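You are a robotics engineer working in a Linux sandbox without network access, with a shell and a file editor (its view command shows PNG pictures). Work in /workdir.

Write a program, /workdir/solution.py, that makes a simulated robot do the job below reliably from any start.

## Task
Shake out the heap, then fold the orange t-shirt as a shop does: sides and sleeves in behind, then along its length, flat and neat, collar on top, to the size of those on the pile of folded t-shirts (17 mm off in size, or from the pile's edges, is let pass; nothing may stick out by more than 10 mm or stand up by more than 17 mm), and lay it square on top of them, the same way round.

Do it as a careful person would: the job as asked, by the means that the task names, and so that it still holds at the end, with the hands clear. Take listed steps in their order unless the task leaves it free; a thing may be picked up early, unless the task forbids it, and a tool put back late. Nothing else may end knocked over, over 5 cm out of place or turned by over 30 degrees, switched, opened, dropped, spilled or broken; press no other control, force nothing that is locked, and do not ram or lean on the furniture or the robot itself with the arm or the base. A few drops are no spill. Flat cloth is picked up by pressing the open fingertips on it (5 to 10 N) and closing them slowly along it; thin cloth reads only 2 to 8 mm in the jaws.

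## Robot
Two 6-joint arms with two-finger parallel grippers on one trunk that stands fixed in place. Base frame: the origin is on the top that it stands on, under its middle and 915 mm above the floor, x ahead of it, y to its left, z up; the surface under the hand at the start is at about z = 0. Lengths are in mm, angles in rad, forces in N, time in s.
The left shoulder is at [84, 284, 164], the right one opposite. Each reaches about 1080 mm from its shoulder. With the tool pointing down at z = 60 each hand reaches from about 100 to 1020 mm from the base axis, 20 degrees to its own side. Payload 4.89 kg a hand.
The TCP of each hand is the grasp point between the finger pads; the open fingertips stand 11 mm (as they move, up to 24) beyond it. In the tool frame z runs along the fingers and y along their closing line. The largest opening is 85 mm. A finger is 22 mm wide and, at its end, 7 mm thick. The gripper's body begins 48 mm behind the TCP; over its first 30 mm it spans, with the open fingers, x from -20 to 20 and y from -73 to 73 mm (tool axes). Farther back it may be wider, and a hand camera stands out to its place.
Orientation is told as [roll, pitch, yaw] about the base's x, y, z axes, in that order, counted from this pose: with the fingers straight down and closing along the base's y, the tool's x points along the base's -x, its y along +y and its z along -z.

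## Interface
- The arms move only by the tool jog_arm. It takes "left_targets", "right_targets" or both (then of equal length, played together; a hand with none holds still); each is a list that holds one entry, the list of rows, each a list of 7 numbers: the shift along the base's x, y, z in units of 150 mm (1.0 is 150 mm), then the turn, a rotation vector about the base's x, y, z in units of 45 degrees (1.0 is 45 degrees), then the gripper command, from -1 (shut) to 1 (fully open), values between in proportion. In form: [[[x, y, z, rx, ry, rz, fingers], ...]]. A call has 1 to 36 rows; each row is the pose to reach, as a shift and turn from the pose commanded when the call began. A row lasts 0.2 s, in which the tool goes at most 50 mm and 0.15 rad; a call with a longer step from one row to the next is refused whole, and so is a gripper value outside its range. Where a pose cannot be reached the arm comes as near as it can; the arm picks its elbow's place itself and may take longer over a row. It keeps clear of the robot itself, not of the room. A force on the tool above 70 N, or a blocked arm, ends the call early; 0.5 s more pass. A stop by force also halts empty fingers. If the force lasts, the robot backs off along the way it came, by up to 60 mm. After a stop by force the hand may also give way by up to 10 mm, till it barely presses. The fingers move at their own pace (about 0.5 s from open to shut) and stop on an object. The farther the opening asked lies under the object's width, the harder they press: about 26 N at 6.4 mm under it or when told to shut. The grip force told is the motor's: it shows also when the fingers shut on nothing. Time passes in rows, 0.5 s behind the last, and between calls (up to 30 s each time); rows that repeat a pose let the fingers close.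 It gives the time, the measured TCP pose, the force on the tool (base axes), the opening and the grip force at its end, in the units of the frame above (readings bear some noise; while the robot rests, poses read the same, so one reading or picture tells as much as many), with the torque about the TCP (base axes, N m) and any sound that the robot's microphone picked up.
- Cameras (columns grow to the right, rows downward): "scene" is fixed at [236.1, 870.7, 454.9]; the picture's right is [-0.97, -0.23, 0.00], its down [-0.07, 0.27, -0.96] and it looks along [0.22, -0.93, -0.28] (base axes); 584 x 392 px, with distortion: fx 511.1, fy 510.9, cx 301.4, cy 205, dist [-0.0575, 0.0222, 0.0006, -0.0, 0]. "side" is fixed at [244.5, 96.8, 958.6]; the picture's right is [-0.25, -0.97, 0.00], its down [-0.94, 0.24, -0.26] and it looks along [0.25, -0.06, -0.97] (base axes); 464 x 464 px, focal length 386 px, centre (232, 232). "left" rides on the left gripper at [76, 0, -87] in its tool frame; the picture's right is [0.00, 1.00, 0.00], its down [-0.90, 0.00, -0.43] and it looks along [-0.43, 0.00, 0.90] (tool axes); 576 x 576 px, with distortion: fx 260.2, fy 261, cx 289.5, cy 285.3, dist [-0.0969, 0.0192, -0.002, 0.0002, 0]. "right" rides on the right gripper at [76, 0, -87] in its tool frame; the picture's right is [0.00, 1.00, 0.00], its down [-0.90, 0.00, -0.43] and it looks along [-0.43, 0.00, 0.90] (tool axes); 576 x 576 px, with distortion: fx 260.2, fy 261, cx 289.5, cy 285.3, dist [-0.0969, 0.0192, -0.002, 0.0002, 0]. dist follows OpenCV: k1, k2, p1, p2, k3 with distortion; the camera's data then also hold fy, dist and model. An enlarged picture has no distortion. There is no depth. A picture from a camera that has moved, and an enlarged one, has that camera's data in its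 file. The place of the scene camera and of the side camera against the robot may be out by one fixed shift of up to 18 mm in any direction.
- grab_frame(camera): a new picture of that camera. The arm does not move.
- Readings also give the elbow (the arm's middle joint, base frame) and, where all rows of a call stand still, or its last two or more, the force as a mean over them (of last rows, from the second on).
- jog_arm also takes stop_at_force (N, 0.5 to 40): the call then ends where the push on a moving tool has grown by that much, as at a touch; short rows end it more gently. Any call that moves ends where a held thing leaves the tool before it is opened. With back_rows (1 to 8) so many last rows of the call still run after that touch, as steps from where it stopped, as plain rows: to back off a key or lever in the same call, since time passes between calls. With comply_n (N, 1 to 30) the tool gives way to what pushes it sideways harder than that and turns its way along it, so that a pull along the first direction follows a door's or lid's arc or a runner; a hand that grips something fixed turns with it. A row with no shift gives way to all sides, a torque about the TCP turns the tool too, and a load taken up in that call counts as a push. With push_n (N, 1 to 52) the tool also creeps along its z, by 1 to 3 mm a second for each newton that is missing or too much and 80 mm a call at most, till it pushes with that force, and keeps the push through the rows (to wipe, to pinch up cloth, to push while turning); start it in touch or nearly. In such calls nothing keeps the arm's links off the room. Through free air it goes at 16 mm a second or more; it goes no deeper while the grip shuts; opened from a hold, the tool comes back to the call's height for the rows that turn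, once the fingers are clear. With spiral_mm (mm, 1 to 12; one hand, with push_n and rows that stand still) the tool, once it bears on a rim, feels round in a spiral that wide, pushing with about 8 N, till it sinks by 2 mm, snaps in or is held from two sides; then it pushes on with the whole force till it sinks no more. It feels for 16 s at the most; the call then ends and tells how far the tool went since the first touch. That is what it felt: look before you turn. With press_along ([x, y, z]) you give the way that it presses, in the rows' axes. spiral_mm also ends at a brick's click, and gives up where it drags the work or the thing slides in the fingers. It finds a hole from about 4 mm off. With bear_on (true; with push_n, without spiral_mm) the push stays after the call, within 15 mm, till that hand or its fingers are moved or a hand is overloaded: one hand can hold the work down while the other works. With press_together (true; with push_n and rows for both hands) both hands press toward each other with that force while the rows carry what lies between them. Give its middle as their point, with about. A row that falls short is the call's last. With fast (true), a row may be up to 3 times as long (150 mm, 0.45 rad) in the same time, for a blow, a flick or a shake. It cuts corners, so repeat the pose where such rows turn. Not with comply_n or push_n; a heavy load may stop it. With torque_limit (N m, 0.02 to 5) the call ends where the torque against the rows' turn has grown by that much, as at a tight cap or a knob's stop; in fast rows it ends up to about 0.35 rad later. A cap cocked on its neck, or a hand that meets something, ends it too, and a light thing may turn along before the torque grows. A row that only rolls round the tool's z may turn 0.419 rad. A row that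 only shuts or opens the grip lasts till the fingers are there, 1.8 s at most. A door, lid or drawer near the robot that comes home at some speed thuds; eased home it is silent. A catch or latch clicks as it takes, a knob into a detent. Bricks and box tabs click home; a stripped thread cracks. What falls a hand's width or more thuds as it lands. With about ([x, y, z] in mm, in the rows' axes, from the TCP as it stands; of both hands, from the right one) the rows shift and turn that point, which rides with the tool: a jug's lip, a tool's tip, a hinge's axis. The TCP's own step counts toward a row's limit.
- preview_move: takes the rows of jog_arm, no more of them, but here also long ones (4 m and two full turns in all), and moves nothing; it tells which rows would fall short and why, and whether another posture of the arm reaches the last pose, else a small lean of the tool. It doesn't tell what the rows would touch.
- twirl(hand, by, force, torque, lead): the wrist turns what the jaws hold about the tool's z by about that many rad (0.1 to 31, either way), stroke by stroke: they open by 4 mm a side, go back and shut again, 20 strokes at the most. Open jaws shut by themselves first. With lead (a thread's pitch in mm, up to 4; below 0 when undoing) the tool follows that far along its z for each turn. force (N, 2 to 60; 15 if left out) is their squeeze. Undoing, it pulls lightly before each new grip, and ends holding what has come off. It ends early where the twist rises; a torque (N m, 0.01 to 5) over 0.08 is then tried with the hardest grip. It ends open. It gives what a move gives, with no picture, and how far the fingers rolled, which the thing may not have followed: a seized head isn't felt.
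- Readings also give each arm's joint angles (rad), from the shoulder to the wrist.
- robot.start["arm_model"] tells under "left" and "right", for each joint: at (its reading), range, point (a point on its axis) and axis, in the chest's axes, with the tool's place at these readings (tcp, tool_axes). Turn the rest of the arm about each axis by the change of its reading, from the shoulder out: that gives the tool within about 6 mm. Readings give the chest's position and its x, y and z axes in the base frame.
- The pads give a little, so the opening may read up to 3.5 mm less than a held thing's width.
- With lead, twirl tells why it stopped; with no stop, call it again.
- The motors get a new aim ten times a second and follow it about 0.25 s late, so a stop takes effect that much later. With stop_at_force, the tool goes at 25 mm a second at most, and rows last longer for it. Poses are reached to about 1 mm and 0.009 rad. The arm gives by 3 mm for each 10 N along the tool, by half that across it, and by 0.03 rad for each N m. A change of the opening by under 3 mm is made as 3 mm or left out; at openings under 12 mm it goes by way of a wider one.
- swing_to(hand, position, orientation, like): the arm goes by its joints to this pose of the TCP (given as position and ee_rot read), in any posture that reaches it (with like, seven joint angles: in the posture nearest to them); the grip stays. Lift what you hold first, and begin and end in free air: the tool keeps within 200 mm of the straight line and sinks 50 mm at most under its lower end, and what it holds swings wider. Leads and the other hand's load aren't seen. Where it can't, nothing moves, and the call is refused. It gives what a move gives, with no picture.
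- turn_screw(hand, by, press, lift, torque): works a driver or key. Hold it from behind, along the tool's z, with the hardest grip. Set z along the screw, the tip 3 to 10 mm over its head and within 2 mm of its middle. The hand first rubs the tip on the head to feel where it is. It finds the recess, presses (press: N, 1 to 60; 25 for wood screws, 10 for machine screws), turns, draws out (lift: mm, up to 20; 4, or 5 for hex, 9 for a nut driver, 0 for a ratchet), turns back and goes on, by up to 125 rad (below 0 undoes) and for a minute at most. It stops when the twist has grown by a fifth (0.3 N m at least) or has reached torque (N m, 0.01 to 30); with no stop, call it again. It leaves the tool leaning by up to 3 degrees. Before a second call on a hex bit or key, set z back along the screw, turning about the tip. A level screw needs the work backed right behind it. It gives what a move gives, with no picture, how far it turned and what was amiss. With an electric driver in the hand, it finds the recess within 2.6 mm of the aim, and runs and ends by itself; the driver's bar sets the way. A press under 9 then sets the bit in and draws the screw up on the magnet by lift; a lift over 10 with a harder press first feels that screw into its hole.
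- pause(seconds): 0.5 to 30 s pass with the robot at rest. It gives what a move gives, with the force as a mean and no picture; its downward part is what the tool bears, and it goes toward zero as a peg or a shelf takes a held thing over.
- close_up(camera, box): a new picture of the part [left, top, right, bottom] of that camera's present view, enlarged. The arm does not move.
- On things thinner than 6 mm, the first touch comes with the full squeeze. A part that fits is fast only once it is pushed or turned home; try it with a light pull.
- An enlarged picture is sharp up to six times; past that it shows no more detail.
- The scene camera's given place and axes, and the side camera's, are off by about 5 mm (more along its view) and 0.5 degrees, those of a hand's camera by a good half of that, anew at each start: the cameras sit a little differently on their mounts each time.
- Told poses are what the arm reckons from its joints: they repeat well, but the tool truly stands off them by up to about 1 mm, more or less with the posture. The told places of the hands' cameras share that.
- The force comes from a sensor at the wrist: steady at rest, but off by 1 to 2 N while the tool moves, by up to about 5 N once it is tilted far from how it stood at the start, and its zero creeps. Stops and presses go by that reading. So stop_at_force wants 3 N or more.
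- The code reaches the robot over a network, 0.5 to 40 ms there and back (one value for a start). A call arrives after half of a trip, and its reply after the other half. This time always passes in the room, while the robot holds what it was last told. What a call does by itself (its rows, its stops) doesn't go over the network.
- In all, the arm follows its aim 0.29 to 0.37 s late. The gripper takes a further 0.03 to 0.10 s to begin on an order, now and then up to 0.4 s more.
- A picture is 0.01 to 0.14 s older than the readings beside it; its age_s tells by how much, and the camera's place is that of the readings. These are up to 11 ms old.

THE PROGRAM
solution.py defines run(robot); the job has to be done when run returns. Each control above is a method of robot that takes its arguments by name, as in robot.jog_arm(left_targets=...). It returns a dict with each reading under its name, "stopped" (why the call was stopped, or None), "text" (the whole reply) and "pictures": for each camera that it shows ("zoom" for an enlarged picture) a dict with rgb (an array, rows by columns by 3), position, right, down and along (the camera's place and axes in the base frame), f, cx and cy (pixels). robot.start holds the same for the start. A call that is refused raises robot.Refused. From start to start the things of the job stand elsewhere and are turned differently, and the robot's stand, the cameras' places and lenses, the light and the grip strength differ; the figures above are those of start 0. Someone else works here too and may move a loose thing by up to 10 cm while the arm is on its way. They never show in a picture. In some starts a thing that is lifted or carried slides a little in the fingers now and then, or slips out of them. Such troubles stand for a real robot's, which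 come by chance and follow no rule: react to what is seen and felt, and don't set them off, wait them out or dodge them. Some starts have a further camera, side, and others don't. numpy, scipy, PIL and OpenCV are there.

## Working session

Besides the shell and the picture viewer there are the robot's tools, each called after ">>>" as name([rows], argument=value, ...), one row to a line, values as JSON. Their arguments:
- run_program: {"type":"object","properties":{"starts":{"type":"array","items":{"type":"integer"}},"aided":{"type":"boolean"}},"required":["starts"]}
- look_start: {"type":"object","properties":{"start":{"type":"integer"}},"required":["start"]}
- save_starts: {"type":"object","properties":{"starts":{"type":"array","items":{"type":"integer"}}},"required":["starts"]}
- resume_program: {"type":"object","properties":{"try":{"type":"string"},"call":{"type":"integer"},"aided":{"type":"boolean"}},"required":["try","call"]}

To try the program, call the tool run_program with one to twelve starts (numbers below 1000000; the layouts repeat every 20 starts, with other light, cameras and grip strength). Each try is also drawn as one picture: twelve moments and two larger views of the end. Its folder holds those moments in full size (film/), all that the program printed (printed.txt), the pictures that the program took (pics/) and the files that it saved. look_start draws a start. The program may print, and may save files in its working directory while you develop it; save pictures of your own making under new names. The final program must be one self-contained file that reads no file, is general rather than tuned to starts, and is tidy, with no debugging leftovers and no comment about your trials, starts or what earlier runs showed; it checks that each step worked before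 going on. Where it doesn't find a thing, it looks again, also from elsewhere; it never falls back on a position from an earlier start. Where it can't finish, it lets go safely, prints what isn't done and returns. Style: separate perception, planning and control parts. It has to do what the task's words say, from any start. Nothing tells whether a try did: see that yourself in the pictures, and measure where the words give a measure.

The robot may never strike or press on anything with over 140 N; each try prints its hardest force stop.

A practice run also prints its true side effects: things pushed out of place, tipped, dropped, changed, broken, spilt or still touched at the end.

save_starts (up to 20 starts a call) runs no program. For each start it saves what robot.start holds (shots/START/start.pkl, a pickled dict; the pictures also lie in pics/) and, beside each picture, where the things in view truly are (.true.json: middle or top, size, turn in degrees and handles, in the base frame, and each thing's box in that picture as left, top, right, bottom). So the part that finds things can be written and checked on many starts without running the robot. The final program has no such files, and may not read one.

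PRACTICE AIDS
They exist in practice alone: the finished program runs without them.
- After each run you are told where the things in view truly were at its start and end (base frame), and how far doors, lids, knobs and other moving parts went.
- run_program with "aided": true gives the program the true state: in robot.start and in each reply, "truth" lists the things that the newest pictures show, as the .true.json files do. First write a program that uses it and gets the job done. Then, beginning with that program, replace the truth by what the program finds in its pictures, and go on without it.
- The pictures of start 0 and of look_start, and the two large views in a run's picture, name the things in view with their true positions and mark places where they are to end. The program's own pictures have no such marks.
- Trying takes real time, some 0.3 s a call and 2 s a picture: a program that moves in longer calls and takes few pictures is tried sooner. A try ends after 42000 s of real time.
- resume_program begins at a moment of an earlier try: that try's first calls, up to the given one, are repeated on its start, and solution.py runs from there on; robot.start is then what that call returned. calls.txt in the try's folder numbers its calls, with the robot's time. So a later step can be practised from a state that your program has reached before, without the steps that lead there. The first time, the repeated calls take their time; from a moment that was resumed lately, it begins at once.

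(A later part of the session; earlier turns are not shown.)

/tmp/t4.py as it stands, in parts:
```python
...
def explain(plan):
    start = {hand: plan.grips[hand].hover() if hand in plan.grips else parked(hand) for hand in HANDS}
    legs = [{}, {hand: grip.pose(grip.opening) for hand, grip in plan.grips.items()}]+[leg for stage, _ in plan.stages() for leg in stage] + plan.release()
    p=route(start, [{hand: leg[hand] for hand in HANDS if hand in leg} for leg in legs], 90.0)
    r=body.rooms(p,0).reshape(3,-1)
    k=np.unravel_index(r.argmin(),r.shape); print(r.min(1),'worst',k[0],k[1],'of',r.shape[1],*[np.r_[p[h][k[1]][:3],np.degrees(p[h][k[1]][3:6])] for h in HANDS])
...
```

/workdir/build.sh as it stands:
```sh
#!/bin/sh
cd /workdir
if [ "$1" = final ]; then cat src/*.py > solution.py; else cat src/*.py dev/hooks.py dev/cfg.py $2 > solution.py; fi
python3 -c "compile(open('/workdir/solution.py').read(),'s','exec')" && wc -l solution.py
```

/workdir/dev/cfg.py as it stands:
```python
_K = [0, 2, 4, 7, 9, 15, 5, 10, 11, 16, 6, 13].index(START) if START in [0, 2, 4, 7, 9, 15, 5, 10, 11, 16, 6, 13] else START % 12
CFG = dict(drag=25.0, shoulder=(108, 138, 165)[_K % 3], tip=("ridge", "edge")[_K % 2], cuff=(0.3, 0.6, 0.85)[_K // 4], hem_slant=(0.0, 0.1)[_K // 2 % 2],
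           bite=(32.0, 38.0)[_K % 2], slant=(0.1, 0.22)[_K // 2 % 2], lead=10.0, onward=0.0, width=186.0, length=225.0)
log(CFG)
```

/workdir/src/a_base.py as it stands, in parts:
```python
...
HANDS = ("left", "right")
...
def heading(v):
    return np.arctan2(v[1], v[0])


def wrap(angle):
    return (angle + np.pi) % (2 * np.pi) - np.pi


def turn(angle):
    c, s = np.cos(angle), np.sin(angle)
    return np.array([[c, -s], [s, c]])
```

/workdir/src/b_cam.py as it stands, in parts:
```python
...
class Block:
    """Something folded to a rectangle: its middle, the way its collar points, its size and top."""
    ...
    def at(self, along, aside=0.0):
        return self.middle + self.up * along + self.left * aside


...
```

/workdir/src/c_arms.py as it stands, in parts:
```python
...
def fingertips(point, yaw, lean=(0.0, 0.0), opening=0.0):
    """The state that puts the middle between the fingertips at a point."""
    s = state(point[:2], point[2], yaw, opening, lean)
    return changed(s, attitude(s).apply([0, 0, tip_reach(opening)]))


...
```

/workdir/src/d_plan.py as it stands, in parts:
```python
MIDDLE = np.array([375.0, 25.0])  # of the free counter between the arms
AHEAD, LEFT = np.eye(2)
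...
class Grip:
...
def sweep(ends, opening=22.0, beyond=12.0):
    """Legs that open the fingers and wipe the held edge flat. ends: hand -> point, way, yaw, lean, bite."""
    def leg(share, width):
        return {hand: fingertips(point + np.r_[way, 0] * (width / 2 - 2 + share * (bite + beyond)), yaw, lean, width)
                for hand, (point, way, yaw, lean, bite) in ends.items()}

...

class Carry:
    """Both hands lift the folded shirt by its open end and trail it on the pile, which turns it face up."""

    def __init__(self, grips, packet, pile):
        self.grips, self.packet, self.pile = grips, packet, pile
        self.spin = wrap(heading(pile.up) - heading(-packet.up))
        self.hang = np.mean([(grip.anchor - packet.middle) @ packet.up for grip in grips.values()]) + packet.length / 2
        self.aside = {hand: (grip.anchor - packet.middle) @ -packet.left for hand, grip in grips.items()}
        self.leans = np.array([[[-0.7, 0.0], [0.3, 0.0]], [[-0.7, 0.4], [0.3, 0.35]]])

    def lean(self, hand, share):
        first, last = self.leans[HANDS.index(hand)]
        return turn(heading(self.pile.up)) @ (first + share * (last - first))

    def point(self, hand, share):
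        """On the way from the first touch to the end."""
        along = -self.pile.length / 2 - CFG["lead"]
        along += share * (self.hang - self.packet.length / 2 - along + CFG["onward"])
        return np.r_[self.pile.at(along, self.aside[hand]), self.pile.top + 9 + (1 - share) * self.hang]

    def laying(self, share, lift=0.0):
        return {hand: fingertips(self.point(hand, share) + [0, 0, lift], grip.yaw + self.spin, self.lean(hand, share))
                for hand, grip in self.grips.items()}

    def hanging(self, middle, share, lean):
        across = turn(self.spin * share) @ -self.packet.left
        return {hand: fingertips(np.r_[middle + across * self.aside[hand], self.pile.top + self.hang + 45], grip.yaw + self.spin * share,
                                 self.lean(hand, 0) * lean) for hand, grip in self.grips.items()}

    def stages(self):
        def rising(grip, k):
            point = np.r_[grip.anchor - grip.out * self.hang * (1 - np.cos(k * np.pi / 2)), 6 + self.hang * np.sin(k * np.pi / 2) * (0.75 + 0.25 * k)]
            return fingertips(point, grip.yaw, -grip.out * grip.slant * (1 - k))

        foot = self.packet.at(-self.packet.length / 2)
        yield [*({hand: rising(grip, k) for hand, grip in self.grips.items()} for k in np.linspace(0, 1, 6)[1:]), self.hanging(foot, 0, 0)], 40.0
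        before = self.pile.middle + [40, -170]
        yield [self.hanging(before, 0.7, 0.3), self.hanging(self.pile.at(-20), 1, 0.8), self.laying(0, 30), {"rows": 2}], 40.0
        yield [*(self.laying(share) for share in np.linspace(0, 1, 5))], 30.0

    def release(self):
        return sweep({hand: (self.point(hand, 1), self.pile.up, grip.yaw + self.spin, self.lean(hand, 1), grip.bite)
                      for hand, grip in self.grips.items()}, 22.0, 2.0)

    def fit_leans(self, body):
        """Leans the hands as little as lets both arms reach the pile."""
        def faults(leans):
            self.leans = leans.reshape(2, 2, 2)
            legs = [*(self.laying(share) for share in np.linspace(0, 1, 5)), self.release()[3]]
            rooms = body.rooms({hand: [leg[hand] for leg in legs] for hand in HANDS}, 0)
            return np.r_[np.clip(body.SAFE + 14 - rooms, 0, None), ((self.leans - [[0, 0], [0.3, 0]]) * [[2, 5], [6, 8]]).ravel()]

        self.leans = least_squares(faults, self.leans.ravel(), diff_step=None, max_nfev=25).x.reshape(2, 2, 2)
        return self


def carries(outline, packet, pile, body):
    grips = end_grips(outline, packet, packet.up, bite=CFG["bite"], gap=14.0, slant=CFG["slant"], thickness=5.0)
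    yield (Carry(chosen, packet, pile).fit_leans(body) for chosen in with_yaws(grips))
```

```bash
cd /workdir && cat > /tmp/t6.py <<'EOF'
__name__='x'; exec(open('/tmp/t4.py').read())
import json,time,sys
piles=[]
for k in range(20):
    for cam in ('side','scene','left'):
        b=[o for o in json.load(open(f'/workdir/shots/{k}/pics/000_{cam}.true.json'))['things'] if 'blue' in o['name']]
        if b: piles.append((k,Block(np.array(b[0]['centre'][:2]),turn(np.radians(b[0]['yaw']+90))[:,0],178,220,42))); break
packet=Block(MIDDLE-[218-112,0],-AHEAD,186,224)
class O:
    def rim(s,p,out): return p+out*60
for k,pile in piles:
    if len(sys.argv)>1 and str(k) not in sys.argv[1:]: continue
    t=time.time()
    for g in carries(O(),packet,pile,body):
        for p in g:
            print(k,[round(np.degrees(g.yaw)) for g in p.grips.values()],np.degrees(p.leans).ravel().round(),end=' '); explain(p)
            if len(sys.argv)==1: break
EOF
python3 /tmp/t6.py 0 2 16
```

```text
0 [-90, 90] [-37.   0.  19.  -0. -37.  15.   6.   9.] [ 41. -36.  30.] worst 1 13 of 27 [285. 585. 290. -85. -30.  -2.] [298. 437. 289.  95. -31.  10.]
0 [-90, -90] [-38.   0.  19.  -1. -39.  16.   6.   9.] [ 42. -36.  -1.] worst 1 13 of 27 [285. 585. 290. -85. -31.  -2.] [298. 437. 289. -85. -32.  10.]
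0 [90, 90] [-38.   0.  19.  -3. -38.  16.   6.   9.] [ 46. -36.  -1.] worst 1 13 of 27 [285. 585. 290.  95. -30.  -2.] [298. 437. 289.  95. -31.  10.]
0 [90, -90] [-54.   8.   5. -17. -31.  31.  11.  24.] [ 34.  27. -49.] worst 2 2 of 27 [206.  97.  75.  90.   5.   0.] [206. -47.  75. -90.   5.   0.]
2 [-90, 90] [-30.   8.   4.  -8. -53.   2. -10.   4.] [ 25. -12.  25.] worst 1 14 of 28 [ 286.  587.  291. -109.  -21.   14.] [246. 451. 287.  71. -39.  15.]
2 [-90, -90] [-29. -17.   3. -23. -52.   3. -19.  -1.] [26. -8. -1.] worst 1 14 of 28 [ 288.  595.  291. -109.  -26.   -5.] [ 246.  450.  287. -109.  -39.   16.]
2 [90, 90] [-65.   4.  -4. -23. -53.  11. -10.  13.] [15. 14. -1.] worst 2 8 of 28 [370. 177. 293.  87.  -5.   2.] [361.  33. 293.  87.  -3.   2.]
2 [90, -90] [-40. -30.  21. -11. -53.   3. -20.   1.] [ 45.  -9. -49.] worst 2 2 of 28 [206.  97.  75.  90.   5.   0.] [206. -47.  75. -90.   5.   0.]
16 [-90, 90] [-44.   8.  15.   0. -42.  31.  12.  18.] [ 29. -63.  25.] worst 1 13 of 27 [242. 594. 289. -67. -35.  -8.] [300. 454. 287. 113. -41.  10.]
16 [-90, -90] [-44.   8.  15.   0. -42.  31.  12.  18.] [ 29. -63.  -1.] worst 1 13 of 27 [242. 594. 289. -67. -35.  -8.] [300. 454. 287. -67. -41.  10.]
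16 [90, 90] [-44.   8.  15.   0. -42.  31.  12.  18.] [ 29. -63.  -1.] worst 1 13 of 27 [242. 594. 289. 113. -35.  -8.] [300. 454. 287. 113. -41.  10.]
16 [90, -90] [-49.   4.  17. -14. -44.  35.   4.  27.] [ 45. -56. -49.] worst 1 13 of 27 [243. 595. 288. 113. -37. -13.] [301. 453. 286. -67. -43.  12.]
```

```bash
cd /workdir && python3 - <<'EOF'
s=open('/workdir/src/d_plan.py').read()
a=s.index('class Carry:'); b=s.index('def carries')
s=s[:a]+'''class Carry:
    """Both hands lift the folded shirt by its open end and trail it on the pile, which turns it face up."""

    EASY_LEANS = np.array([[0.0, 0.0], [0.0, 0.0], [0.3, 0.0]])  # before the pile, at the first touch and at the end

    def __init__(self, grips, packet, pile):
        self.grips, self.packet, self.pile = grips, packet, pile
        self.spin = wrap(heading(pile.up) - heading(-packet.up))
        self.hang = np.mean([(grip.anchor - packet.middle) @ packet.up for grip in grips.values()]) + packet.length / 2
        self.aside = {hand: (grip.anchor - packet.middle) @ -packet.left for hand, grip in grips.items()}
        self.leans = np.array([[[-0.3, 0.0], [-0.7, 0.0], [0.3, 0.0]], [[-0.3, 0.2], [-0.7, 0.4], [0.2, 0.3]]])

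    def lean(self, hand, phase):
        return turn(heading(self.pile.up)) @ [np.interp(phase, (-2, -1, 0, 1), np.r_[0, part]) for part in self.leans[HANDS.index(hand)].T]

    def point(self, hand, share):
        """On the way from the first touch to the end."""
        along = -self.pile.length / 2 - CFG["lead"]
        along += share * (self.hang - self.packet.length / 2 - along + CFG["onward"])
        return np.r_[self.pile.at(along, self.aside[hand]), self.pile.top + 9 + (1 - share) * self.hang]

    def laying(self, share, lift=0.0):
        return {hand: fingertips(self.point(hand, share) + [0, 0, lift], grip.yaw + self.spin, self.lean(hand, share))
                for hand, grip in self.grips.items()}

    def hanging(self, middle, share, phase):
        across = turn(self.spin * share) @ -self.packet.left
        return {hand: fingertips(np.r_[middle + across * self.aside[hand], self.pile.top + self.hang + 40], grip.yaw + self.spin * share,
                                 self.lean(hand, phase)) for hand, grip in self.grips.items()}

    def stages(self):
        def rising(grip, k):
            point = np.r_[grip.anchor - grip.out * self.hang * (1 - np.cos(k * np.pi / 2)), 6 + self.hang * np.sin(k * np.pi / 2) * (0.75 + 0.25 * k)]
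            return fingertips(point, grip.yaw, -grip.out * grip.slant * (1 - k))

        foot = self.packet.at(-self.packet.length / 2)
        yield [*({hand: rising(grip, k) for hand, grip in self.grips.items()} for k in np.linspace(0, 1, 6)[1:]), self.hanging(foot, 0, -2)], 40.0
        yield [self.hanging(self.pile.middle + [-10, -150], 0.8, -1), self.hanging(self.pile.at(-70, -35), 1, -0.3), self.laying(0, 30), {"rows": 2}], 40.0
        yield [self.laying(share) for share in np.linspace(0, 1, 5)], 30.0

    def release(self):
        return sweep({hand: (self.point(hand, 1), self.pile.up, grip.yaw + self.spin, self.lean(hand, 1), grip.bite)
                      for hand, grip in self.grips.items()}, 22.0, 2.0)

    def fit_leans(self, body):
        """Leans the hands as little as lets both arms reach the pile."""
        def faults(leans):
            self.leans = leans.reshape(2, 3, 2)
            _, (over, _), (down, _) = self.stages()
            legs = over[:3] + down + self.release()[3:]
            rooms = body.rooms({hand: [leg[hand] for leg in legs] for hand in HANDS}, 0)
            return np.r_[np.clip(body.SAFE + 14 - rooms, 0, None), ((self.leans - self.EASY_LEANS) * [[2, 4], [2, 5], [6, 8]]).ravel()]

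        self.leans = least_squares(faults, self.leans.ravel(), max_nfev=25).x.reshape(2, 3, 2)
        return self


'''+s[b:]
open('/workdir/src/d_plan.py','w').write(s)
EOF
./build.sh; time python3 /tmp/t6.py
```

```text
1084 solution.py
0 [-90, 90] [-15.   0. -32.  -1.  17.   0. -14.   7. -37.  18.   7.  10.] [46. 26. 26.] worst 1 20 of 26 [355. 591.  74. -85.  17.   2.] [373. 444.  75.  95.   6.  11.]
1 [-90, 90] [-16.   0. -37.  10.  -9.  27. -13.  39. -22.  34.  29.  29.] [46. 26. 25.] worst 2 21 of 27 [350. 669.  72. -67. -19.  21.] [392. 530.  69. 113.  16.  38.]
2 [-90, 90] [-16. -22. -42.   1.   0. -30. -14.  38. -54.   3. -10.   5.] [28. 14. 24.] worst 1 14 of 26 [ 198.  619.  281. -109.  -39.   15.] [154. 482. 277.  71. -50.  21.]
4 [-90, 90] [-16.   0. -58.   0.  -2. -45. -16.  10. -49.  11.  -6.  18.] [22. 18. 22.] worst 1 15 of 27 [ 203.  625.  276. -103.  -56.   13.] [168. 482. 278.  77. -46.  22.]
5 [-90, 90] [-13.   0. -28.   0.  18.  -1. -13.   5. -43.  13.  -0.   9.] [49. 24. 26.] worst 1 14 of 26 [ 206.  590.  284. -100.  -28.    5.] [185. 442. 280.  80. -40.  20.]
6 [-90, 90] [-12.   0. -46.   8.  -5. -14. -12.   4. -43.  17.  -2.  10.] [33. 23. 26.] worst 1 14 of 26 [166. 570. 280. -89. -46.   7.] [168. 423. 280.  91. -43.  17.]
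7 [-90, 90] [-14.   0. -33.   0.  17.   0. -14.   6. -35.  16.   7.   8.] [48. 26. 31.] worst 1 19 of 26 [320. 579. 121. -86.   5.   0.] [334. 432. 120.  94.  -4.  10.]
8 [-90, 90] [-14.   0. -34.   0.   7.   4. -26.  22. -30.  38.  16.  34.] [45. 26. 26.] worst 1 26 of 27 [475. 684. 115. -94.   7.   3.] [460. 528. 110.  86.  19.  33.]
9 [-90, 90] [-13.   0. -34.  11.  16.  -0. -13.   4. -39.  22.  -2.   9.] [39. 26. 26.] worst 1 17 of 26 [235. 585. 210. -96. -20.  10.] [222. 437. 207.  84. -27.  21.]
10 [-90, 90] [-12.   0. -29.   0.  17.   0. -12.   3. -35.  14.   7.   7.] [45. 26. 26.] worst 1 19 of 26 [319. 572. 121. -86.   5.   1.] [333. 425. 120.  94.  -4.   9.]
11 [-90, 90] [  3.  -1. -56.  -2.  -8.  -3.  -6.  -3. -49.   7.   8.  41.] [29. 20. 24.] worst 1 14 of 26 [ 197.  591.  276. -100.  -56.    8.] [170. 446. 279.  80. -47.  16.]
13 [-90, 90] [-16.   0. -61.  -3.  -4. -48. -18.   9. -48.  10.  -4.  23.] [22. 19. 21.] worst 1 15 of 27 [ 221.  624.  275. -106.  -60.   14.] [177. 482. 279.  74. -44.  23.]
15 [-90, 90] [-16.   0. -38.   0.  23.  -2. -16.   9. -40.  18.   5.  11.] [44. 26. 27.] worst 1 16 of 26 [203. 602. 252. -92. -38.   1.] [198. 451. 250.  88. -40.  19.]
16 [-90, 90] [-11.   0. -48.  13.  11.   5.   4.  11. -29.  25.  14.  19.] [26. 26. 26.] worst 1 20 of 27 [270. 605. 120. -67.  -6.   5.] [326. 466. 119. 113.  -5.  20.]
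17 [-90, 90] [ -4.   0. -39.   5.  13.   2.   3.   5. -36.  22.   7.  15.] [29. 26. 26.] worst 1 20 of 27 [293. 601. 121. -79.  -1.   3.] [323. 454. 120. 101.  -7.  16.]
18 [-90, 90] [  0.   0. -41.   7.  13.   3.   4.   2. -35.  19.   8.  12.] [26. 26. 26.] worst 1 19 of 26 [291. 584. 121. -77.  -2.   3.] [326. 440. 120. 103.  -6.  13.]
real	0m31.372s
user	0m31.451s
sys	0m0.090s
```

```bash
cd /workdir && python3 dev/mock.py 0 | tail -n 8; python3 dev/mock.py 13 | tail -n 6
```

```text
    side [93, 93, 93, 94, 94, 94, 94, 95, 97, 97, 97, 96]
  v8 s0 v8 strip 190 x 440
    ROOM 52 {'left': -90, 'right': 90}
  v9 s0 v9 packet 188 x 231
leans [[[-14.0, 0.0], [-32.0, -0.0], [19.0, -0.0]], [[-14.0, 6.0], [-38.0, 17.0], [6.0, 10.0]]] 25.906965815831512
    ROOM 26 {'left': -88, 'right': 92}
  v10 s0 v10 190 x 234 off 3 -0 -3
clock 112 calls 55 cpu 6
    ROOM 58 {'left': -90, 'right': 90}
  v9 s13 v9 packet 188 x 231
leans [[[-12.0, 0.0], [-57.0, -2.0], [-5.0, -28.0]], [[-15.0, 4.0], [-49.0, 10.0], [-0.0, 33.0]]] 18.82035757767564
    ROOM 19 {'left': -88, 'right': 92}
  v10 s13 v10 190 x 232 off 3 -0 -2
clock 114 calls 55 cpu 11
```

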